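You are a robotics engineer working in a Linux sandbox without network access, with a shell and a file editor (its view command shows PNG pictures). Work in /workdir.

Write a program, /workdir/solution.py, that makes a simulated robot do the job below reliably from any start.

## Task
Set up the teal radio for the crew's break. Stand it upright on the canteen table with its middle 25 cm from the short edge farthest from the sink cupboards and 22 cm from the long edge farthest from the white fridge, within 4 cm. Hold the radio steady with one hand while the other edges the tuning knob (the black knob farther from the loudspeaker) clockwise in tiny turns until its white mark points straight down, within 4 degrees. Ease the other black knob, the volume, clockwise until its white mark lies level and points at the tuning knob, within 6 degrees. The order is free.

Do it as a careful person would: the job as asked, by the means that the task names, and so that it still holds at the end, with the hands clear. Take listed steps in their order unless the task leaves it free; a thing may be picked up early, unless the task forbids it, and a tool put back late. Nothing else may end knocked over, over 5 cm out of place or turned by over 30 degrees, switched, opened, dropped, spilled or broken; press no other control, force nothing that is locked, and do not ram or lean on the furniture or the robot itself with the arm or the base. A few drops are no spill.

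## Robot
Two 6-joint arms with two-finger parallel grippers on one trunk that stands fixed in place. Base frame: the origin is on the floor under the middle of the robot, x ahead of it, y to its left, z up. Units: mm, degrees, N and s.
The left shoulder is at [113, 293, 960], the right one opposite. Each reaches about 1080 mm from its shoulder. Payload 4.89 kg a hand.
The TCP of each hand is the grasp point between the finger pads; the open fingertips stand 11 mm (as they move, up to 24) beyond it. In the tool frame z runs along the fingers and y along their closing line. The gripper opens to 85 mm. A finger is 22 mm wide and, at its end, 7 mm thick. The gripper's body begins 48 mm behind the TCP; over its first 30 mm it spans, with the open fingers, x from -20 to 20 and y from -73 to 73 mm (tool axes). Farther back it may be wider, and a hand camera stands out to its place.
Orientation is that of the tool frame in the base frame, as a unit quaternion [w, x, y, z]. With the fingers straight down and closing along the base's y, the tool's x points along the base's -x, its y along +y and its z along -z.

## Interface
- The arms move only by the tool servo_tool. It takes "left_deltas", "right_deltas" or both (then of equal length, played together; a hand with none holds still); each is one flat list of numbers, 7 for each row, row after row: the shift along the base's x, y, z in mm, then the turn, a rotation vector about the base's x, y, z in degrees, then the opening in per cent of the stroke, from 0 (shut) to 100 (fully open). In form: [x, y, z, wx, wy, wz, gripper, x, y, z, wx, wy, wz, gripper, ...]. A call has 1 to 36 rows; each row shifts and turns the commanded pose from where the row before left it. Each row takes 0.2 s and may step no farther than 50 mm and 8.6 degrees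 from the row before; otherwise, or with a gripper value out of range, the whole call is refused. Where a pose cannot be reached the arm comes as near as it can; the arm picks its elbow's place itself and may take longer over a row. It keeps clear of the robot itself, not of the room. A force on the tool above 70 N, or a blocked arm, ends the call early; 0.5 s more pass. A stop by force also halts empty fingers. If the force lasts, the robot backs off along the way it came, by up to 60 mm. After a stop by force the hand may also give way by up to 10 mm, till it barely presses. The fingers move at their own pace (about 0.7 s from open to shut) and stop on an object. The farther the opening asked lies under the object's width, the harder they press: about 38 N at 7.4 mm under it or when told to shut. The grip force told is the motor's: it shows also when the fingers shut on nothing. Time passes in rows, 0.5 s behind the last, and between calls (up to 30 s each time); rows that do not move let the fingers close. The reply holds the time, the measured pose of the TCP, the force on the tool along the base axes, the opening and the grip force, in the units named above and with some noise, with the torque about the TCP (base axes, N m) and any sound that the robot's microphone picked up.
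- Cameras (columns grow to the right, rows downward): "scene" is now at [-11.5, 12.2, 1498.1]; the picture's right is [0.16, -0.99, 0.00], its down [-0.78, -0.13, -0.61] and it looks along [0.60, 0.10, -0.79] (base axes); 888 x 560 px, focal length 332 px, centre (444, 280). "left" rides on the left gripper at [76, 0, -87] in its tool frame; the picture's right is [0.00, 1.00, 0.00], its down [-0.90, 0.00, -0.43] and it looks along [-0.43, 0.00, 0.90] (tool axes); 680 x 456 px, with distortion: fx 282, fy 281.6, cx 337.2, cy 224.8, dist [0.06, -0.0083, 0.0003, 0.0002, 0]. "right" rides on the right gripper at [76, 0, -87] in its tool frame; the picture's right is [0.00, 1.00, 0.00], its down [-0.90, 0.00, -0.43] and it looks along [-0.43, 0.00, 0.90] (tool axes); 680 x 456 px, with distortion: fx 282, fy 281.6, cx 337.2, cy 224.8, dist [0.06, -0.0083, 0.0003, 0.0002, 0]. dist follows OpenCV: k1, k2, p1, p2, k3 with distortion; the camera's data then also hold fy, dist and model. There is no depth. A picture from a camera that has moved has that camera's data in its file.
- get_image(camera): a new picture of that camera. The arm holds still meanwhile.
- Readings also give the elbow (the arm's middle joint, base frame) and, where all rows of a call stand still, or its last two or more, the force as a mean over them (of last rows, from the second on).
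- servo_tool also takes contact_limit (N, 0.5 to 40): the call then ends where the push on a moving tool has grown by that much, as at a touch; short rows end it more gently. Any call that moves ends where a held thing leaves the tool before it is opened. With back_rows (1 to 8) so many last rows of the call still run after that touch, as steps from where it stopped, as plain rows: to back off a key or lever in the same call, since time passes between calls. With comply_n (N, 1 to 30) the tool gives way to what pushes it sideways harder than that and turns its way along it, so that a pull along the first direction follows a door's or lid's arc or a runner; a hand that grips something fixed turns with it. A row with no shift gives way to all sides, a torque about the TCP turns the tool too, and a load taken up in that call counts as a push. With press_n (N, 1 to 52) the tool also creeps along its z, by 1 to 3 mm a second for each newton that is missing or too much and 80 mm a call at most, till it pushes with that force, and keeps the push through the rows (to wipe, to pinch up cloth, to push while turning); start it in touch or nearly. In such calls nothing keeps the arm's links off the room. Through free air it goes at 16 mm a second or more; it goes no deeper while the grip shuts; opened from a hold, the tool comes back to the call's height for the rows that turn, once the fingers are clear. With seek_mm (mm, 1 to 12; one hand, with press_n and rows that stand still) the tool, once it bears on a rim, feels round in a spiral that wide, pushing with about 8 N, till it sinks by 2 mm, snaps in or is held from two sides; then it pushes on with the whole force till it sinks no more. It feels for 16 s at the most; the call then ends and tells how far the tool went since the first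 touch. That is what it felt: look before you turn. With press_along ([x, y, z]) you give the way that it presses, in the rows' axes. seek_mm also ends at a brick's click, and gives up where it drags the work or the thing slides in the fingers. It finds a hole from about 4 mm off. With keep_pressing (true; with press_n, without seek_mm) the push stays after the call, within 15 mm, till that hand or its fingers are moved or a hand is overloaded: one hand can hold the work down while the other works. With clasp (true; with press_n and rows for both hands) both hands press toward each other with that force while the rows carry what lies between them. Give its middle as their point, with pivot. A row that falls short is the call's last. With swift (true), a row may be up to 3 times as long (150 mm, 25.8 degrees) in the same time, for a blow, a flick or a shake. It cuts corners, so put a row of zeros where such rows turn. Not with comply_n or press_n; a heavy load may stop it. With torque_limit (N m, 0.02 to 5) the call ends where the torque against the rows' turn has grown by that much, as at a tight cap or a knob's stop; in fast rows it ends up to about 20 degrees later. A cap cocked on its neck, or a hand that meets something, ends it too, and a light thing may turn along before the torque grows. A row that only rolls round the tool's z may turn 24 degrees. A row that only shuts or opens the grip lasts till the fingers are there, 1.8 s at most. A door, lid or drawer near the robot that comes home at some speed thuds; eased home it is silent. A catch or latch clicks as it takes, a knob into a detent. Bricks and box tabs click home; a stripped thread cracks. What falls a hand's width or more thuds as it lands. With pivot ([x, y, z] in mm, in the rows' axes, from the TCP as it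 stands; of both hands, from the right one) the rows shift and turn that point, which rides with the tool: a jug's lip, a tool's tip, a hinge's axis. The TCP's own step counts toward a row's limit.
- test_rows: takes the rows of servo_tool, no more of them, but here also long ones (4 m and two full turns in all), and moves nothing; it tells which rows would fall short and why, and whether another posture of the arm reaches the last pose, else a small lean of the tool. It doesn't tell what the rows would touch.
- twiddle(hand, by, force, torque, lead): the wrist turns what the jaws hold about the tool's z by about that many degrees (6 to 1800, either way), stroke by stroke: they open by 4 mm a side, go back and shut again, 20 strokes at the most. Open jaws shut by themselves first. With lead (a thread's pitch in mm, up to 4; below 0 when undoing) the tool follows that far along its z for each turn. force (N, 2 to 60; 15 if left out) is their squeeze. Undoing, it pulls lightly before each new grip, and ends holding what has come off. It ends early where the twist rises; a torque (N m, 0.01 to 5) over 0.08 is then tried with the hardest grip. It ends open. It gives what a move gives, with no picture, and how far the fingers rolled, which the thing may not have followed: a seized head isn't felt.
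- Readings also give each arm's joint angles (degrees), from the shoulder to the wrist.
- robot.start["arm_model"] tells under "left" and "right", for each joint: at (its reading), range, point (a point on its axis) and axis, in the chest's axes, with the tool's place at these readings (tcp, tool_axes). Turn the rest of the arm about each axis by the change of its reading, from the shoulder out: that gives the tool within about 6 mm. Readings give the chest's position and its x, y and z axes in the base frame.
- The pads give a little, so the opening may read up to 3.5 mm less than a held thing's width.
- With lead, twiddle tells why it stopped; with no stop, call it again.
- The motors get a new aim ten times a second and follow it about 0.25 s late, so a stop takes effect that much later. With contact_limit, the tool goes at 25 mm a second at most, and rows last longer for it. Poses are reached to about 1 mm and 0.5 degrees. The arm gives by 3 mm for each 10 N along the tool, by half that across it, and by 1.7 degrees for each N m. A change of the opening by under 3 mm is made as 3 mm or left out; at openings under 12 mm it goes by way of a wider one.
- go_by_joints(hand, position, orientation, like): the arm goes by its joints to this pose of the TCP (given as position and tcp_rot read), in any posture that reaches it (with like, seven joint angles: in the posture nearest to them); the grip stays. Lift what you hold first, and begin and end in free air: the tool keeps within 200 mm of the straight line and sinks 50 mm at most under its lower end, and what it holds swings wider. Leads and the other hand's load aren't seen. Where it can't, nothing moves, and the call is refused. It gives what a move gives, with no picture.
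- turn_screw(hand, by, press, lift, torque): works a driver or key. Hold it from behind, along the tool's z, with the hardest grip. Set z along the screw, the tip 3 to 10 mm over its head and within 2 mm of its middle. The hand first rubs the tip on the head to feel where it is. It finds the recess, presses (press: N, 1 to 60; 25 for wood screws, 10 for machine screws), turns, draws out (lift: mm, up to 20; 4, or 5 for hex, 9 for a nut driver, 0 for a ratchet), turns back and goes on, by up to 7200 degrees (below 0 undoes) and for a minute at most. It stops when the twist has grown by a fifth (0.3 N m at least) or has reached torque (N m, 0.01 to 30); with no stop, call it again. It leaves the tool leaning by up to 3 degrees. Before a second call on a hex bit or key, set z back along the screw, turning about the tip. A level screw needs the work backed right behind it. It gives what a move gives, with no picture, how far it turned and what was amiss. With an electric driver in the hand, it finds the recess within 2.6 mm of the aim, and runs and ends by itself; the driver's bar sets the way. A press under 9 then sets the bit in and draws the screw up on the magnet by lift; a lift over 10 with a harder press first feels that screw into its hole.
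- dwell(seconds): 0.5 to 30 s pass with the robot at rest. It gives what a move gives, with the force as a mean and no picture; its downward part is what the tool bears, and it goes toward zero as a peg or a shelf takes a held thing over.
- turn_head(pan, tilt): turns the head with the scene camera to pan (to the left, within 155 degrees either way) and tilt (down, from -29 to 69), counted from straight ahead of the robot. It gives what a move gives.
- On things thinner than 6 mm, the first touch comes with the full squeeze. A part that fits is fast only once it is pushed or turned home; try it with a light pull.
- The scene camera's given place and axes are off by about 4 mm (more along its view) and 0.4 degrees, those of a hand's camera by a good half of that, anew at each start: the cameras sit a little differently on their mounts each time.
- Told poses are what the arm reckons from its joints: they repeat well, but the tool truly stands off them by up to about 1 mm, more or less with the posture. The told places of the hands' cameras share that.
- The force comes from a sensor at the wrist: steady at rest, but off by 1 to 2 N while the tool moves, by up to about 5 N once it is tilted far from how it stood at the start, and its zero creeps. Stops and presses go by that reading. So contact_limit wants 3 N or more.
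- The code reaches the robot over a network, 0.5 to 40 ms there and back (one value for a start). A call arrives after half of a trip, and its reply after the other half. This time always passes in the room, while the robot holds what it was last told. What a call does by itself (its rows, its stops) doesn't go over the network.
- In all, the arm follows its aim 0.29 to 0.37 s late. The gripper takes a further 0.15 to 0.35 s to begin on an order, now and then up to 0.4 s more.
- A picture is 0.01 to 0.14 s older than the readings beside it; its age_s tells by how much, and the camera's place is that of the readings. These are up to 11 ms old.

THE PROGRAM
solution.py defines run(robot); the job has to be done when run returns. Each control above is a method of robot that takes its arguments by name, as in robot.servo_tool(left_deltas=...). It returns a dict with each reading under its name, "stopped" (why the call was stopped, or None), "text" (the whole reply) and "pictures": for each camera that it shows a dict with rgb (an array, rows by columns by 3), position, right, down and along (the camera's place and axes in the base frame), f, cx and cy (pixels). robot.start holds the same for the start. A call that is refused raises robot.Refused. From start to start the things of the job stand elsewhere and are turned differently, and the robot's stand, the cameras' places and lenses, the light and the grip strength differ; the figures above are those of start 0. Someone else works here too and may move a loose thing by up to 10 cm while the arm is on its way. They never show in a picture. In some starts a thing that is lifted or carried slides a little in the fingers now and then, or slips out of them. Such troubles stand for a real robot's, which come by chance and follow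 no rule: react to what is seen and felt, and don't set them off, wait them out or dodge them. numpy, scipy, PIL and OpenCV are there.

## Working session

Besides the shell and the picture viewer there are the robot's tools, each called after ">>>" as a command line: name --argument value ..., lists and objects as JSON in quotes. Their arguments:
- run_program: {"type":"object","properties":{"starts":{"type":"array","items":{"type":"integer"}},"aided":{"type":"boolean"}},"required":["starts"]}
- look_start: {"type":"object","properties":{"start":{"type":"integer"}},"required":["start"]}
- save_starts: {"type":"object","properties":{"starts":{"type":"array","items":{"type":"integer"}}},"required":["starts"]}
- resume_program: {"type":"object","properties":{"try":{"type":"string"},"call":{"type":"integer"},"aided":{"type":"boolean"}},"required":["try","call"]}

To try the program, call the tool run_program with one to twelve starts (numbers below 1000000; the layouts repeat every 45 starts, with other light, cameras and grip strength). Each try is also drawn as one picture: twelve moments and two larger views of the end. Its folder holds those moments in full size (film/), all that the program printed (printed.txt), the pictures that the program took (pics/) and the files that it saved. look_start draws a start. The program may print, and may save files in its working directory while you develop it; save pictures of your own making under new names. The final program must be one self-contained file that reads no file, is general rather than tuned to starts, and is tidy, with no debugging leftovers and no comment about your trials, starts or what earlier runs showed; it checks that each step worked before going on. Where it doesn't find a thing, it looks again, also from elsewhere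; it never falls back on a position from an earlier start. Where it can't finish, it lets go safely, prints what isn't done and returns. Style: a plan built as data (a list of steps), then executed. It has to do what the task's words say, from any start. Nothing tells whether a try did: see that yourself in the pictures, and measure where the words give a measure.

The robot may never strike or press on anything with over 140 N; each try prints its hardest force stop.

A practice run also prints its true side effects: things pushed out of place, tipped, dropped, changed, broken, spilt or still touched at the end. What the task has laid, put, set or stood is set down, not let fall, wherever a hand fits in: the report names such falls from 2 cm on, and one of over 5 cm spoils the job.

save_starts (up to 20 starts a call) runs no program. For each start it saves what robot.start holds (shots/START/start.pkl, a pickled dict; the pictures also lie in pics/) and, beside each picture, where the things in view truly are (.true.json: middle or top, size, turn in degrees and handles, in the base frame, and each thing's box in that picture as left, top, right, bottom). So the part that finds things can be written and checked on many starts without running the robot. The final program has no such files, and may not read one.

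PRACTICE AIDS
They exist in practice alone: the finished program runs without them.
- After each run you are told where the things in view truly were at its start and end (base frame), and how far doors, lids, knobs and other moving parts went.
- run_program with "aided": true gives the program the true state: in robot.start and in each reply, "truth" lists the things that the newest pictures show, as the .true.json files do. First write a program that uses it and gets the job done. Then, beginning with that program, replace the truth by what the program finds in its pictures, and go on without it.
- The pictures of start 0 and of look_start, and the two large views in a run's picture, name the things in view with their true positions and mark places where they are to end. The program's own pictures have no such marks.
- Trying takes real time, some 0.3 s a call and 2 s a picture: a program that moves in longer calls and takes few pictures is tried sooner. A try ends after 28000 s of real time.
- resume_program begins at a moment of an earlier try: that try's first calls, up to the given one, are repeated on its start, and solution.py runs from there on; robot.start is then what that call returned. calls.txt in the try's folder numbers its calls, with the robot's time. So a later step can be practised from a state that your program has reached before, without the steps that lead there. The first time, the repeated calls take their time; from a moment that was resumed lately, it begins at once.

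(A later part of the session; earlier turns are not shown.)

```bash
cd /workdir/dev && wc -l p*.py devfoot.py devlib.py && cat p1_base.py
```

```text
  428 p1_base.py
  175 p2_radio.py
  191 p3_table.py
   59 p4_knobs.py
  145 p5_plan.py
  425 p6_job.py
   59 devfoot.py
   56 devlib.py
 1538 total
"""Stands the teal radio at its place on the canteen table and sets its two knobs.

Units are mm, degrees and N; places are given in the robot's base frame.
"""
import itertools
from collections.abc import Callable
from dataclasses import dataclass, replace

import cv2
import numpy as np
from scipy import ndimage, optimize
from scipy.spatial import distance
from scipy.spatial.transform import Rotation

# Where the task wants the radio's middle.
FROM_SHORT_EDGE, FROM_LONG_EDGE = 250.0, 220.0
PLACE_TOLERANCE = 40.0

UP = np.array([0.0, 0.0, 1.0])
STROKE = 85.0                                     # the jaws' full opening
HAND_CAMERA = np.array([76.0, 0.0, -87.0])        # in the tool frame
PARKED = np.array([0.0, -5.0, 85.0, 80.0, 90.0, 0.0])       # joints: hand high and out of the head's view
LEVELLED = np.array([0.0, -5.0, 105.0, 10.0, -90.0, 0.0])   # the same with the hand level, its camera on top


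class Trouble(Exception):
    """A step could not be done."""


# ---------------------------------------------------------------- geometry

def unit(vector):
    vector = np.asarray(vector, float)
    return vector / np.linalg.norm(vector, axis=-1, keepdims=True)


def wrap(angle):
    return (angle + 180.0) % 360.0 - 180.0


def heading(angle):
    """The level unit vector that points along this yaw angle."""
    angle = np.radians(angle)
    return np.stack([np.cos(angle), np.sin(angle), np.zeros_like(angle)], -1)


def bearing(vector):
    return np.degrees(np.arctan2(vector[..., 1], vector[..., 0]))


def turn(axis, angle):
    spins = np.outer(np.radians(angle), unit(axis))
    return Rotation.from_rotvec(spins).as_matrix().reshape(np.shape(angle) + (3, 3))


def tool_frame(x, z):
    """The orientation whose fingers point along z, with the camera's side toward x."""
    z = unit(z)
    x = unit(x - z * np.sum(x * z, -1, keepdims=True))
    return np.stack([x, np.cross(z, x), np.broadcast_to(z, x.shape)], -1)


def angle_between(first, second):
    return np.degrees(Rotation.from_matrix(first @ second.T).magnitude())


def box_distance(points, half):
    """Signed distance from points to a box about the origin."""
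    beyond = np.abs(points) - half
    return np.linalg.norm(np.maximum(beyond, 0), axis=-1) + np.minimum(beyond.max(-1), 0)


def grid(*axes):
    return np.stack(np.meshgrid(*axes, indexing="ij"), -1)


def tamed(misfits):
    """Misfits for a least-squares fit in which those well over 1 count for little."""
    return misfits / (1 + misfits ** 2) ** 0.35


def search(score, start, *spans):
    """The values near start that score best. Each span (a reach for each value) is tried on a grid in turn."""
    best = np.asarray(start, float)
    for span in spans:
        trials = best + grid(*[np.linspace(-reach, reach, 17) for reach in span]).reshape(-1, len(best))
        best = trials[np.argmax(score(trials))]
    return best


def straight(start, end, step=25.0, swing=5.0):
    """Poses along the straight way between two poses, the first one left out."""
    (p0, r0), (p1, r1) = start, end
    spin = Rotation.from_matrix(r1 @ r0.T).as_rotvec()
    count = max(1, np.ceil(np.linalg.norm(p1 - p0) / step), np.ceil(np.degrees(np.linalg.norm(spin)) / swing))
    share = np.arange(1, count + 1)[:, None] / count
    return p0 + share * (p1 - p0), Rotation.from_rotvec(share * spin).as_matrix() @ r0


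# ---------------------------------------------------------------- the arms' build

class Build:
    """Kinematics and bulk of one arm. All methods also take stacks of poses."""

    def __init__(self, start, name):
        model = start["arm_model"][name]
        points = np.array(model["point"]) + start["chest position"]
        tcp = np.array(model["tcp"]) + start["chest position"]
        self.side = 1.0 if name == "right" else -1.0
        self.base = points[0]
        self.limits = np.delete(np.array(model["range"]), 2, 0)
        inward = self.side * np.array(model["axis"][1])
        self.upper_offset, self.fore_offset, self.wrist_offset = (points[[1, 3, 5]] - self.base) @ inward
        flat = points - np.outer(points @ inward, inward)
        self.upper = np.linalg.norm(flat[3] - flat[1])
        self.fore = np.linalg.norm(flat[4] - flat[3])
        self.wrist = abs((points[6] - points[5]) @ model["axis"][5])
        self.tool = abs((tcp - points[5]) @ model["tool_axes"][2])

    def _plane(self, swing):
        """The arm's outward direction, and the normal of its plane toward the robot's middle."""
        return heading(self.side * swing), self.side * heading(self.side * swing + 90.0)

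    def _chain(self, joints):
        out, inward = self._plane(joints[..., 0])
        shoulder, elbow, wrist1, wrist2, roll = (np.radians(joints[..., i, None]) for i in range(1, 6))

        def leaning(angle):
            return out * np.sin(angle) + UP * np.cos(angle)

        bend = self.base + self.upper * leaning(shoulder)
        cuff = bend + self.fore * leaning(shoulder + elbow)
        pitch = shoulder + elbow - wrist1 + np.pi / 2
        pin = leaning(pitch)
        z = inward * np.cos(wrist2) + leaning(pitch + np.pi / 2) * np.sin(wrist2)
        x = -pin * np.cos(roll) - self.side * np.cross(z, pin) * np.sin(roll)
        tcp = cuff + self.wrist_offset * inward + self.wrist * pin + self.tool * z
        return inward, bend, cuff, pin, tcp, np.stack([x, np.cross(z, x), z], -1)

    def pose(self, joints):
        return self._chain(joints)[-2:]

    def solve(self, position, rotation, flip=1.0):
        """Joint angles for a pose; NaN where it is out of comfortable reach.

        flip = 1 suits a hand that points down. With flip = -1 a level hand has the
        wrist and the camera above it, so that it can work close over a table.
        """
        x, z = rotation[..., 0], rotation[..., 2]
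        centre = position - self.tool * z - self.base
        reach = np.maximum(np.hypot(centre[..., 0], centre[..., 1]), self.wrist_offset)
        swing = self.side * bearing(centre) - np.degrees(np.arcsin(self.wrist_offset / reach))
        out, inward = self._plane(swing)
        wrist2 = flip * np.arccos(np.clip(np.sum(z * inward, -1), -1, 1))
        pitch = np.arctan2(flip * np.sum(z * out, -1), flip * z[..., 2]) - np.pi / 2
        pin = out * np.sin(pitch)[..., None] + UP * np.cos(pitch)[..., None]
        cuff = centre - self.wrist * pin
        ahead, above = np.sum(cuff * out, -1), cuff[..., 2]
        cosine = (ahead ** 2 + above ** 2 - self.upper ** 2 - self.fore ** 2) / (2 * self.upper * self.fore)
        elbow = np.arccos(np.clip(cosine, -1, 1))
        shoulder = np.arctan2(ahead, above) - np.arctan2(self.fore * np.sin(elbow),
                                                         self.upper + self.fore * np.cos(elbow))
        roll = self.side * np.arctan2(-np.sum(x * np.cross(z, pin), -1), -np.sum(x * pin, -1))
        wrist1 = (np.degrees(shoulder + elbow - pitch) + 166.0) % 360.0 - 76.0
        joints = np.stack([swing, np.degrees(shoulder), np.degrees(elbow), wrist1,
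                           np.degrees(wrist2), np.degrees(roll)], -1)
        easy = np.all((joints > self.limits[:, 0] + 6) & (joints < self.limits[:, 1] - 6), -1)
        easy &= (joints[..., 2] > 16) & (joints[..., 2] < 145) & (np.abs(np.sin(wrist2)) > 0.35)
        return np.where(easy[..., None], joints, np.nan)

    def bulk(self, joints, opening=STROKE):
        """Balls that wrap the arm, from the shoulder to the fingertips: centres and radii."""
        inward, bend, cuff, pin, tcp, rotation = self._chain(joints)
        x, y, z = (rotation[..., i] for i in range(3))
        centre = tcp - self.tool * z
        upper, fore = self.upper_offset * inward, self.fore_offset * inward
        rods = [(self.base - 20 * inward, self.base + upper + 15 * inward, 66, 4),
                (self.base + upper, bend + upper, 58, 9),
                (bend + upper + 25 * inward, bend + fore, 68, 5),
                (bend + fore, cuff + fore, 45, 11),
                (cuff - 12 * inward, centre - self.wrist * pin, 46, 5),
                (centre - (self.wrist + 14) * pin, centre, 44, 5),
                (centre - 14 * z, tcp - 95 * z, 41, 7),
                (tcp + 45 * x - 100 * z, tcp + rotation @ HAND_CAMERA - 8 * z, 27, 2)]
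        for side in (-1, 1):
            knuckle = tcp - 62 * z + side * (42 + opening / 8) * y
            pad = tcp + side * (opening / 2 + 4) * y
            rods += [(tcp - 72 * z + side * 18 * y, knuckle, 23, 3),
                     (knuckle + 20 * z, pad - 20 * z, 17, 3),
                     (pad - 12 * z, pad + 10 * z, 12, 3)]
        centres = [a + share * (b - a) for a, b, _, count in rods for share in np.linspace(0, 1, count)]
        return np.stack(centres, -2), np.array([float(r) for _, _, r, count in rods for _ in range(count)])


# ---------------------------------------------------------------- moving

class Hand:
    """One arm's readings and moves. A move that doesn't arrive raises Trouble."""

    def __init__(self, robot, readings, name):
        self.robot, self.readings, self.name = robot, readings, name
        self.build = Build(robot.start, name)
        self.asked = STROKE
        self.way_out = []                   # poses by which it came out of free air
        self.shades = []                    # its camera's pictures of the open jaws
        self.camera_error = np.zeros(3)
        self.unloaded = np.zeros(3)         # the force that it read before it gripped

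    @property
    def pose(self):
        w, x, y, z = self.readings[self.name + "_tcp_rot"]
        return np.array(self.readings[self.name + "_position"]), Rotation.from_quat([x, y, z, w]).as_matrix()

    @property
    def joints(self):
        return np.delete(np.array(self.readings[self.name + "_joint angles"]), 2)

    @property
    def flip(self):
        return 1.0 if self.joints[4] > 0 else -1.0

    @property
    def width(self):
        return self.readings[self.name + "_grip_width"]

    @property
    def squeeze(self):
        return self.readings[self.name + "_gripper_force"]

    def bulk(self):
        return self.build.bulk(self.joints, self.width)

    def force(self):
        """The force on the tool, as a mean at rest."""
        self.readings.update(self.robot.dwell(seconds=0.6))
        return np.array(self.readings[self.name + "_wrist_force"])

    def _play(self, rows, **options):
        share = np.full((len(rows), 1), 100.0 * np.clip(self.asked / STROKE, 0, 1))
        reply = self.robot.servo_tool(**{self.name + "_deltas": np.hstack([rows, share]).ravel().tolist()}, **options)
        self.readings.update(reply)
        return reply["stopped"]

    def grip(self, opening):
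        self.asked = opening
        self._play(np.zeros((1, 6)))

    def roll(self, angle):
        """Turns slowly about the fingers' own line."""
        count = int(np.ceil(abs(angle) / 1.25))
        stopped = self._play(np.tile(np.append(np.zeros(3), angle / count * self.pose[1][:, 2]), (count, 1)))
        if stopped:
            raise Trouble(f"the {self.name} hand's turn was {stopped}")

    def feel_along(self, positions, rotations, **options):
        """Goes through these poses, a row each. Returns why it was stopped, or None."""
        position, rotation = self.pose
        shifts = np.diff(np.vstack([position, positions]), axis=0)
        before = np.concatenate([rotation[None], rotations[:-1]])
        turns = np.degrees(Rotation.from_matrix(rotations @ before.transpose(0, 2, 1)).as_rotvec())
        rows = np.vstack([np.hstack([shifts, turns]), np.zeros((2, 6))])      # the last rows let the arm settle
        for part in np.array_split(rows, np.ceil(len(rows) / 36)):
            stopped = self._play(part, **options)
            if stopped:
                return stopped
        return None

    def _check(self, position, rotation, stopped):
        if stopped or np.linalg.norm(self.pose[0] - position) > 6 or angle_between(self.pose[1], rotation) > 3:
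            raise Trouble(f"the {self.name} hand didn't get where it was sent ({stopped or 'it fell short'})")

    def follow(self, positions, rotations, **options):
        self._check(positions[-1], rotations[-1], self.feel_along(positions, rotations, **options))

    def go(self, position, rotation=None, step=25.0, swing=5.0, **options):
        rotation = self.pose[1] if rotation is None else rotation
        self.follow(*straight(self.pose, (position, rotation), step, swing), **options)

    def sweep(self, start, end):
        """Joint angles along the even way between two postures, the first one left out."""
        fine = np.linspace(start, end, 41)
        positions, rotations = self.build.pose(fine)
        shift = np.linalg.norm(np.diff(positions, axis=0), axis=1).max()
        spin = np.degrees(Rotation.from_matrix(rotations[1:] @ rotations[:-1].transpose(0, 2, 1)).magnitude().max())
        return np.linspace(start, end, 2 + int(40 * max(shift / 35.0, spin / 7.0)))[1:]

    def travel(self, joints):
        """Goes to a posture through free air."""
        if self.flip * joints[4] > 0:
            if np.abs(joints - self.joints).max() > 0.5:
                self.follow(*self.build.pose(self.sweep(self.joints, joints)))
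            return
        position, rotation = self.build.pose(joints)
        x, y, z, w = Rotation.from_matrix(rotation).as_quat().tolist()
        reply = self.robot.go_by_joints(hand=self.name, position=position.tolist(), orientation=[w, x, y, z],
                                        like=np.insert(joints, 2, 0.0).tolist())
        self.readings.update(reply)
        self._check(position, rotation, reply["stopped"])

    def aim(self, target, reach=0.0):
        """The high posture that turns the hand's camera on a point, the wrist up to reach nearer than when parked."""
        position, rotation = self.build.pose(PARKED)
        wrist = position - self.build.tool * rotation[:, 2]
        nearer = (target - wrist) * [1, 1, 0]
        wrist += unit(nearer) * min(reach, np.linalg.norm(nearer))
        wrist[1] = -self.build.side * max(-self.build.side * wrist[1], 40.0)      # it keeps to its own side
        rotation = tool_frame(-heading(bearing(wrist - self.build.base)), target - wrist) @ turn([0, 1, 0], 12.0)
        return self.build.solve(wrist + self.build.tool * rotation[:, 2], rotation)


# ---------------------------------------------------------------- pictures

class View:
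    """A picture with its camera, with lens distortion and colour cast taken out."""

    def __init__(self, camera, picture, balls):
        self.camera = camera
        self.position = np.array(picture["position"], float)
        self.axes = np.array([picture["right"], picture["down"], picture["along"]], float)
        self.focal = np.array([picture["f"], picture.get("fy", picture["f"])])
        self.middle = np.array([picture["cx"], picture["cy"]])
        rgb = np.asarray(picture["rgb"], np.float32)
        self.shape = rgb.shape[:2]
        self.slack = 1.2 if "dist" in picture else 3.0      # pixels by which the camera's data may be off
        if "dist" in picture:
            lens = np.array([[self.focal[0], 0, self.middle[0]], [0, self.focal[1], self.middle[1]], [0, 0, 1]])
            maps = cv2.initUndistortRectifyMap(lens, np.array(picture["dist"], float), None, lens,
                                               self.shape[::-1], cv2.CV_32FC1)
            rgb = cv2.remap(rgb, *maps, cv2.INTER_LINEAR)
            self.open = cv2.remap(np.ones(self.shape, np.float32), *maps, cv2.INTER_LINEAR) > 0.99
        else:
            self.open = np.ones(self.shape, bool)
        self.rays = self.ray(grid(*map(np.arange, self.shape))[..., ::-1]).astype(np.float32)
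        self.hidden = self._behind(*balls)
        self.open &= ~self.hidden
        self.rgb = rgb / self._cast(rgb)
        self.grey = self.rgb.mean(-1)
        self.teal = self._teal()
        self.shade = np.log(self.rgb + 20.0)
        self.rough = self._rough()

    def _behind(self, centres, radii):
        """The pixels that the robot's own arms may cover."""
        coarse = self.rays[::2, ::2].reshape(-1, 3)
        offsets = centres - self.position
        distances = np.linalg.norm(offsets, axis=1)
        outside = distances > radii + 12
        offsets, distances, radii = offsets[outside], distances[outside], radii[outside]
        covered = (coarse @ unit(offsets).T.astype(np.float32) > np.sqrt(1 - ((radii + 2) / distances) ** 2)).any(1)
        covered = covered.reshape(self.rays[::2, ::2].shape[:2]).astype(np.uint8)
        return cv2.resize(covered, self.shape[::-1], interpolation=cv2.INTER_NEAREST) > 0

    def _cast(self, rgb):
        """The tint of the picture's greys."""
        pixels = cv2.blur(rgb, (5, 5))[self.open][::7]
        pixels = pixels[(pixels.mean(1) > 35) & (pixels.max(1) < 245)]
        tints = pixels / pixels.mean(1, keepdims=True)
        cast = np.ones(3)
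        for spread in (0.25, 0.15, 0.08):
            near = np.abs(tints - cast).max(1) < spread
            if near.sum() > 200:
                cast = np.median(tints[near], 0)
        return cast.astype(np.float32)

    def _teal(self):
        """How teal each pixel is, from 0 to 1."""
        red, green, blue = cv2.split(cv2.GaussianBlur(self.rgb, (0, 0), 0.7))
        depth = (green - red) / (green + 6)
        hue = (blue - red) / np.maximum(green - red, 1)
        return np.clip((depth - 0.08) / 0.3, 0, 1) * np.clip((hue - 0.45) / 0.25, 0, 1) * np.clip((1.85 - hue) / 0.3, 0, 1)

    def _rough(self):
        """How fast the shade changes at each pixel, in units of the picture's grain."""
        smooth = cv2.GaussianBlur(self.shade, (0, 0), 1.0)
        slope = np.hypot(*(cv2.Sobel(smooth, cv2.CV_32F, i, 1 - i, scale=1 / 8) for i in (0, 1))).max(-1)
        return slope / max(np.percentile(cv2.blur(slope, (7, 7))[self.open & (self.grey < 245)], 4), 0.002)

    def colour(self):
        """By how much green outweighs red: high on teal, near zero on black and white alike."""
        return cv2.GaussianBlur(self.rgb[..., 1] - self.rgb[..., 0], (0, 0), 1.0)

    def ray(self, pixels):
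        plane = (pixels - self.middle) / self.focal
        return unit(plane @ self.axes[:2] + self.axes[2])

    def project(self, points):
        local = (points - self.position) @ self.axes.T
        depth = np.maximum(local[..., 2:], 1e-3)
        return np.clip(self.middle + self.focal * local[..., :2] / depth, -1e4, 1e4)

    def on_plane(self, pixels, point, normal):
        rays = self.ray(pixels)
        return self.position + rays * (((point - self.position) @ normal) / (rays @ normal))[..., None]

    def at(self, image, pixels):
        """An image's values at these pixels; zero outside the picture."""
        flat = pixels.reshape(-1, 2).astype(np.float32)
        padded = np.vstack([flat, np.zeros((-len(flat) % 1024, 2), np.float32)]).reshape(-1, 1024, 2)
        values = cv2.remap(image.astype(np.float32, copy=False), padded, None, cv2.INTER_LINEAR)
        return values.reshape((-1,) + image.shape[2:])[:len(flat)].reshape(pixels.shape[:-1] + image.shape[2:])

    def sample(self, image, points):
        return self.at(image, self.project(points))

    def shows(self, points):
        return self.sample(self.open, points) > 0.99


def camera_error(view, pose, shade):
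    """How far a hand's camera sits from its told place, in the tool frame, judged by the fingertips.

    shade: the mean of that camera's pictures with the jaws fully open.
    """
    x, y, z = np.eye(3)
    near = np.array([10.0, STROKE / 2, 10.0])      # a pad's foremost corner on the camera's side
    far = near - 22 * x
    edges = [(near, near + 7 * y, z), (near, far, -y), (far, far - 12 * z, -y),       # from, to, the lighter side
             (near + 2.1 * y, near + 2.1 * y - 25 * z, y), (near + 7.1 * y - 9 * z, near + 7.1 * y - 27 * z, -y)]
    points = np.concatenate([np.linspace(a, b, 8)[1:-1, None] + np.outer([-0.8, 0.8], lighter)
                             for a, b, lighter in edges])
    points = np.concatenate([points, points * [1, -1, 1]])
    position, rotation = pose

    def score(errors):
        rises = np.diff(view.sample(shade, position + (points - errors[:, None, None]) @ rotation.T))
        return np.tanh(rises / 0.6).mean((1, 2)) - 0.0002 * np.sum(errors ** 2, 1)

    return search(score, np.zeros(3), [8.0] * 3, [1.6] * 3)
```

```bash
cd /workdir/dev && cat p6_job.py
```

```text
# ---------------------------------------------------------------- the steps

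USUAL_TABLE_HEIGHT = 730.0      # only where the search for the radio begins
LIFT = 14.0                     # the radio is carried this low, so that a slip does no harm
BAR = 12.0                      # the handle's thickness
KNOB_SEAT = 13.5                # the TCP's distance from the face of a knob that it grips
KNOB_PLAY, KNOB_PINCH = 7.0, 2.5        # the opening over a knob's width when loose, and under it when gripping


@dataclass(frozen=True)
class Setting:
    """What a knob is to be set to. Marks count clockwise from straight up, seen from the front."""
    knob: str
    toward: str             # "down", or the name of the knob that the mark is to point at
    tolerance: float
    stroke: float           # the most that one grip turns it


class Job:
    """What has been found out so far, and the steps. A step that didn't work raises Trouble."""

    def __init__(self, robot):
        self.robot = robot
        self.readings = dict(robot.start)
        self.hands = [Hand(robot, self.readings, name) for name in ("left", "right")]
        self.sights = []            # wide views, each with the radio as it stood then
        self.radio = self.table = self.goal = self.things = self.bench = self.carrier = None
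        self.knobs = {}
        self.knobs_set = False

    # ---- looking

    def picture(self, camera):
        reply = self.robot.get_image(camera=camera)
        self.readings.update(reply)
        balls = [np.concatenate(part) for part in zip(*(hand.bulk() for hand in self.hands))]
        view = View(camera, reply["pictures"][camera], balls)
        for hand in self.hands:
            if hand.name == camera:
                if hand.width > STROKE - 1 and len(hand.shades) < 6:
                    hand.shades.append(view.shade.mean(-1))
                    hand.camera_error = camera_error(view, hand.pose, np.mean(hand.shades, 0))
                view.position += hand.pose[1] @ hand.camera_error
        return view

    def head_view(self, pan, tilt):
        self.readings.update(self.robot.turn_head(pan=float(np.clip(pan, -150, 150)), tilt=tilt))
        return self.picture("scene")

    def hand_views(self, target, reach=0.0):
        """A view of a point from each hand that can safely be turned on it."""
        views = []
        for hand in self.hands:
            posture = hand.aim(target, reach)
            if np.isfinite(posture).all() and self.gap_on_way(hand, [posture]) > 20:
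                hand.travel(posture)
                views.append(self.picture(hand.name))
                hand.travel(PARKED)
        return views

    def keep(self, views):
        self.sights += [(view, self.radio) for view in views]

    def find_radio(self):
        known = self.radio
        height, scale = (known.z, known.scale) if known else (USUAL_TABLE_HEIGHT, 1.0)
        slacks = (4.0, 0.008) if known else (30.0, 0.05)
        first_pan = bearing(known.foot) if known else self.readings["head pan, tilt"][0]
        for pan, reach in itertools.product(first_pan + np.array([0, -45, 45, -90, 90]), (0.0, 200.0)):
            views = [self.head_view(pan, 47)]
            guess = guess_radio(views, height, scale)
            views += self.hand_views(guess.foot if guess else 800 * heading(pan) + height * UP, reach)
            radio = find_radio(views, height, scale, *slacks) if len(views) > 1 else None
            if radio and front_evidence(radio, views) > 0.15:
                self.radio = radio
                self.keep(views)
                return
        raise Trouble("no upright teal radio is to be seen")

    def find_table(self):
        """Finds the top, and which of its ends is the sink's and which side the fridge's."""
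        for reach in (250.0, 120.0):
            self.keep(self.hand_views(self.radio.foot - 150 * heading(bearing(self.radio.foot)), reach))
            guess = guess_table(self.sights)
            self.table, support = fit_table(guess, self.sights) if guess else (None, np.zeros(4))
            if np.sort(support)[1] >= 6 and support.sum() >= 50:
                return
        raise Trouble("the table's edges are not to be seen")

    def find_place(self):
        """Measures off the goal from the edges farthest from the sink cupboards and the fridge."""
        looks = [self.table.point(np.array([x, y, -280.0])) for x, y in ((1500, 0), (-1500, 0), (0, 1200), (0, -1200))]
        looks.sort(key=lambda look: abs(bearing(look)))
        while True:
            white = white_fronts([view for view, _ in self.sights], self.table).reshape(2, 2)
            leads = white[:, 1] - white[:, 0]
            if np.abs(leads).min() > (0.45 if looks else 0.15):
                break
            if not looks:
                raise Trouble("the sink cupboards and the fridge are not both to be seen")
            look = looks.pop(0)
            self.keep([self.head_view(bearing(look), 35)] + (self.hand_views(look) if look[0] > 0 else []))
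        away = -np.sign(leads)
        insets = np.array([FROM_SHORT_EDGE, FROM_LONG_EDGE])
        for share in (0.6, 0.0):
            self.keep(self.hand_views(self.table.point(np.append(away * (self.table.half - share * insets), 0)), 200.0))
            self.table, support = fit_table(self.table, self.sights)
            if support.reshape(2, 2)[[0, 1], (away > 0).astype(int)].min() >= 8:
                self.goal = self.table.point(np.append(away * (self.table.half - insets), 0))
                return
        raise Trouble("the edges to measure from are not to be seen")

    def map_things(self):
        self.things = Things(self.table, self.sights)

    def look_down(self, hand):
        """Finds the radio anew under a hand. Returns the view."""
        view = self.picture(hand.name)
        seen, share = fit_radio(self.radio, [view], 4.0, 0.008)
        if share < 0.7:
            seen = find_radio([view], self.radio.z, self.radio.scale, 4.0, 0.008)
        if seen is None:
            raise Trouble("the radio isn't under the hand")
        self.radio = replace(seen, yaw=self.radio.yaw + wrap(2 * (seen.yaw - self.radio.yaw)) / 2)
        return view

    def stands_like(self, pose, shift, angle):
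        return np.linalg.norm((self.radio.foot - pose.foot)[:2]) < shift and abs(wrap(self.radio.yaw - pose.yaw)) < angle

    def off_goal(self):
        return np.linalg.norm((self.radio.foot - self.goal)[:2])

    # ---- moving through free air

    def gap_on_way(self, hand, postures):
        """How near an arm comes to the other one and to the table's things on its way through these postures."""
        way = np.vstack([np.linspace(a, b, 16) for a, b in zip([hand.joints] + postures, postures)])
        centres, radii = hand.build.bulk(way, hand.width)
        other, = (other for other in self.hands if other is not hand)
        gap = gap_between((centres, radii), other.bulk()).min()
        if self.things:
            gap = min(gap, (self.things.distance(centres) - radii).min() + 25, (self.radio.distance(centres) - radii).min())
        return gap

    def move(self, hand, posture):
        """Takes a hand to a posture at once, or with the arm's swing first or last, whichever is clear."""
        if not np.isfinite(posture).all():
            raise Trouble(f"the {hand.name} hand doesn't reach")
        ways = [[posture], [np.append(posture[0], hand.joints[1:]), posture], [np.append(hand.joints[0], posture[1:]), posture]]
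        gaps = [min(self.gap_on_way(hand, way), 40.0) for way in ways]
        if max(gaps) < min(0.0, self.gap_on_way(hand, [hand.joints]) - 5):
            raise Trouble(f"the {hand.name} arm has no clear way")
        for station in ways[np.argmax(gaps)]:
            hand.travel(station)

    def advance(self, hand, position, rotation, **options):
        """A move toward the work, which back_out will undo."""
        hand.way_out.append(hand.pose)
        hand.go(position, rotation, **options)

    def back_out(self, hand):
        """Sets down what the hand carries, lets go, and goes back to free air by the way it came."""
        if self.carrier is hand:
            self.set_down()
        loose = HANDLE_OPENING if hand.flip > 0 else 2 * KNOB_RADIUS * self.radio.scale + KNOB_PLAY
        if hand.asked < loose - 1:
            hand.grip(loose)
        while hand.way_out:
            hand.go(*hand.way_out[-1], step=15.0)
            hand.way_out.pop()

    def park(self, hands):
        for hand in sorted(hands, key=lambda hand: (hand.flip, -hand.joints[0])):
            self.back_out(hand)
            self.move(hand, PARKED if hand.flip > 0 else LEVELLED)
        for hand in hands:
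            hand.travel(PARKED)
            if hand.asked < STROKE:
                hand.grip(STROKE)

    def raise_hands(self):
        for hand in self.hands:
            rise = hand.build.pose(PARKED)[0][2] - 90 - hand.pose[0][2]
            if rise > 0:
                hand.go(hand.pose[0] + rise * UP)
        self.park(self.hands)

    def stand_back(self):
        self.park(self.hands)

    # ---- handling the radio

    def take(self, hand, grasp):
        """Shuts a hand on the handle, looking again on the way. Returns False if the radio has been moved."""
        def pose(back):
            rotation = self.radio.axes @ grasp
            return self.radio.point(HANDLE_GRIP) - back * rotation[:, 2], rotation

        expected = self.radio
        self.move(hand, hand.build.solve(*pose(HOVER)))
        views = [self.look_down(hand)]
        self.keep(views)
        if not self.stands_like(expected, 15.0, 6.0):
            return False
        expected = self.radio
        hand.grip(HANDLE_OPENING)
        self.advance(hand, *pose(50.0), contact_limit=8)
        views.append(self.look_down(hand))
        if not self.stands_like(expected, 8.0, 4.0):
            self.back_out(hand)
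            return False
        self.radio = fit_radio(self.radio, views, 8.0, 0.02)[0]
        self.advance(hand, *pose(0.0), step=5.0, contact_limit=6)
        hand.unloaded = hand.force()
        hand.grip(0.0)
        self.check_hold(hand)
        return True

    def check_hold(self, hand):
        if abs(hand.width - BAR) > 4.5 or hand.squeeze < 8:
            raise Trouble(f"the {hand.name} hand hasn't got the radio's handle")

    def set_down(self):
        """Lowers the carried radio till the table bears it."""
        hand, self.carrier = self.carrier, None
        if hand.width > BAR / 2:
            position, rotation = hand.pose
            lowest = np.append(position[:2], self.radio.point(HANDLE_GRIP)[2] - 4)
            hand.feel_along(*straight(hand.pose, (lowest, rotation), step=2.0), contact_limit=8)

    def carry(self, way):
        """Carries the gripped radio through the planned stations, sets it down and sees where it stands."""
        hand = self.carrier = way.hand
        position, rotation = hand.pose
        hand.way_out = []
        try:
            hand.go(position + LIFT * UP, step=3.0)
            if (hand.unloaded - hand.force())[2] < 3:
                raise Trouble("the radio didn't come up with the hand")
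            stations = np.vstack([[*position[:2], way.stations[0, 2] + wrap(self.radio.yaw - way.stations[0, 2])],
                                  way.stations[1:]])
            track = np.vstack([np.linspace(a, b, 2 + int(np.linalg.norm((b - a) / [14.0, 14.0, 4.0])))
                               for a, b in zip(stations, stations[1:])])
            positions, rotations = handle_poses(self.radio, track, way.grasp)
            positions[:, 2] = hand.pose[0][2]
            hand.follow(positions, rotations)
            self.check_hold(hand)
        finally:
            self.set_down()
            position, rotation = hand.pose
            hand.way_out = [(position - HOVER * rotation[:, 2], rotation)]
            self.radio = replace(self.radio, x=position[0], y=position[1], yaw=bearing((rotation @ way.grasp.T)[:, 0]))
        self.back_out(hand)
        self.keep([self.look_down(hand)])

    def bring(self, targets, arrived):
        """Moves the radio to the cheapest of these poses, until it is seen to have arrived."""
        for _ in range(4):
            if arrived():
                return
            ways = [plan_carry(self.hands, self.radio, target, self.things) for target in targets]
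            if not any(ways):
                raise Trouble("neither hand has a clear way to carry the radio")
            way = min(filter(None, ways), key=lambda way: way.cost)
            self.park([hand for hand in self.hands if hand is not way.hand])
            if self.take(way.hand, way.grasp):
                self.carry(way)
            self.map_things()
        if not arrived():
            raise Trouble("the radio doesn't stand where it was put")

    def bring_to_bench(self):
        self.bench = plan_bench(self.hands, self.radio, self.goal, self.things)
        if self.bench is None:
            raise Trouble("there is no free spot where both hands reach the radio")
        self.bring([self.bench.radio], lambda: self.stands_like(self.bench.radio, 12.0, 7.0))

    def bring_to_goal(self):
        targets = [replace(self.radio, x=self.goal[0], y=self.goal[1], yaw=yaw) for yaw in np.arange(0.0, 360.0, 15.0)]
        self.bring(targets, lambda: self.off_goal() < PLACE_TOLERANCE / 2)

    def check_place(self):
        self.find_radio()
        if self.off_goal() > 0.6 * PLACE_TOLERANCE:
            raise Trouble(f"the radio stands {self.off_goal():.0f} mm from its place")

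    def hold(self):
        """One hand takes the standing radio by its handle; the other is levelled before, in free air."""
        holder, turner = self.bench.holder, self.bench.turner
        self.park(self.hands)
        turner.travel(LEVELLED)
        cost, grasp = rate_bench(holder, turner, self.radio, self.things)
        if cost > WORST_COST:
            raise Trouble("the hands have no room at the radio")
        if not self.take(holder, grasp):
            raise Trouble("the radio has been moved")

    # ---- the knobs

    def level(self, roll=0.0):
        """The knob hand's orientation, rolled clockwise by an angle."""
        return tool_frame(UP, -self.radio.front) @ turn(UP, roll)

    def find_knobs(self):
        hand = self.bench.turner
        above, _, *stands = knob_hand_poses(self.radio)[0][:4]
        self.move(hand, hand.build.solve(above, self.level(), flip=-1.0))
        self.advance(hand, np.mean(stands, 0) + 60 * UP, self.level())
        self.advance(hand, np.mean(stands, 0) + 10 * UP, self.level(), contact_limit=8)
        views, spots = [], None
        for stand in (stands[0], stands[1], np.mean(stands, 0) - 25 * self.radio.front):
            hand.go(stand + 10 * UP, self.level(), step=12.0)
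            views.append(self.picture(hand.name))
            spots = spot_knobs(views[-1], self.radio) or spots
        if spots is None:
            raise Trouble("the two knobs are not to be seen")
        self.knobs = {name: fit_knob(spot, views, self.radio) for name, spot in zip(("tuning", "volume"), spots)}

    def still_to_turn(self, setting, view):
        """How far clockwise the picture shows a mark to be from its aim; below 0 if it is a little past it."""
        knob = self.knobs[setting.knob]
        mark = read_mark(view, knob, self.radio)
        if mark is None:
            raise Trouble(f"the {setting.knob} knob's mark is not to be seen")
        aim = 180.0 if setting.toward == "down" else 90.0 * np.sign((self.knobs[setting.toward] - knob) @ self.radio.axes[:, 0])
        return (aim - mark + 30.0) % 360.0 - 30.0

    def set_knob(self, setting):
        """Grips, turns a little, lets go and looks, until the mark points as it should."""
        hand = self.bench.turner
        width = 2 * KNOB_RADIUS * self.radio.scale
        seat = self.knobs[setting.knob] + KNOB_SEAT * self.radio.front
        hand.grip(width + KNOB_PLAY)
        hand.go(seat + 30 * self.radio.front, self.level(), step=12.0)
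        self.advance(hand, seat, self.level(), step=4.0, contact_limit=5)
        rest = self.still_to_turn(setting, self.picture(hand.name))
        for _ in range(6 + int(1.5 * abs(rest) / setting.stroke)):
            if -setting.tolerance / 2 < rest < 1.0:
                break
            self.check_hold(self.bench.holder)
            hand.grip(width - KNOB_PINCH)
            if hand.squeeze < 4:
                hand.grip(hand.width - 3.0)
            if hand.squeeze < 4:
                raise Trouble(f"the fingers haven't got the {setting.knob} knob")
            hand.roll(np.clip(rest, -setting.stroke, setting.stroke))
            hand.grip(width + KNOB_PLAY)
            hand.go(seat, self.level())
            rest = self.still_to_turn(setting, self.picture(hand.name))
        else:
            raise Trouble(f"the {setting.knob} knob doesn't follow the fingers")
        hand.go(*hand.way_out.pop(), step=6.0)

    def check_marks(self, *settings):
        hand = self.bench.turner
        hand.go(np.mean(list(self.knobs.values()), 0) + 50 * self.radio.front, self.level(), step=12.0)
        hand.grip(STROKE)
        view = self.picture(hand.name)
        for setting in settings:
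            if abs(self.still_to_turn(setting, view)) > 0.75 * setting.tolerance:
                raise Trouble(f"the {setting.knob} knob's mark is off")
        self.knobs_set = True


# ---------------------------------------------------------------- the plan

@dataclass(frozen=True)
class Step:
    text: str
    action: Callable
    arguments: tuple = ()
    needed: Callable = lambda job: True


def place_unknown(job):
    return job.goal is None


def knobs_unset(job):
    return not job.knobs_set


TUNING = Setting("tuning", toward="down", tolerance=4.0, stroke=4.0)
VOLUME = Setting("volume", toward="tuning", tolerance=6.0, stroke=STROKE_ROLL)

PLAN = [
    Step("raise the hands out of the way", Job.raise_hands),
    Step("find the radio", Job.find_radio),
    Step("find the table's edges", Job.find_table, needed=place_unknown),
    Step("find the radio's place", Job.find_place, needed=place_unknown),
    Step("see what else stands on the table", Job.map_things),
    Step("stand the radio where both hands reach it", Job.bring_to_bench, needed=knobs_unset),
    Step("hold the radio steady", Job.hold, needed=knobs_unset),
    Step("find the knobs", Job.find_knobs, needed=knobs_unset),
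    Step("ease the volume knob round", Job.set_knob, (VOLUME,), knobs_unset),
    Step("edge the tuning knob round", Job.set_knob, (TUNING,), knobs_unset),
    Step("check both marks", Job.check_marks, (VOLUME, TUNING), knobs_unset),
    Step("let go of the radio", Job.stand_back),
    Step("stand the radio at its place", Job.bring_to_goal),
    Step("take the hands clear", Job.stand_back),
    Step("check the radio's place", Job.check_place),
]
ROUNDS = 7      # after a trouble the hands are taken clear and the plan is gone through anew


def run(robot):
    job = Job(robot)
    for _ in range(ROUNDS):
        steps = [step for step in PLAN if step.needed(job)]
        try:
            while steps:
                steps[0].action(job, *steps[0].arguments)
                steps.pop(0)
            print("Done: the radio stands at its place with both knobs set.")
            return
        except (Trouble, robot.Refused) as trouble:
            print(f"Couldn't {steps[0].text}: {trouble}")
        try:
            job.stand_back()
        except (Trouble, robot.Refused) as trouble:
            print(f"Couldn't take the hands clear: {trouble}")
            break
    print("Not done: " + "; ".join(step.text for step in steps) + ".")
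```

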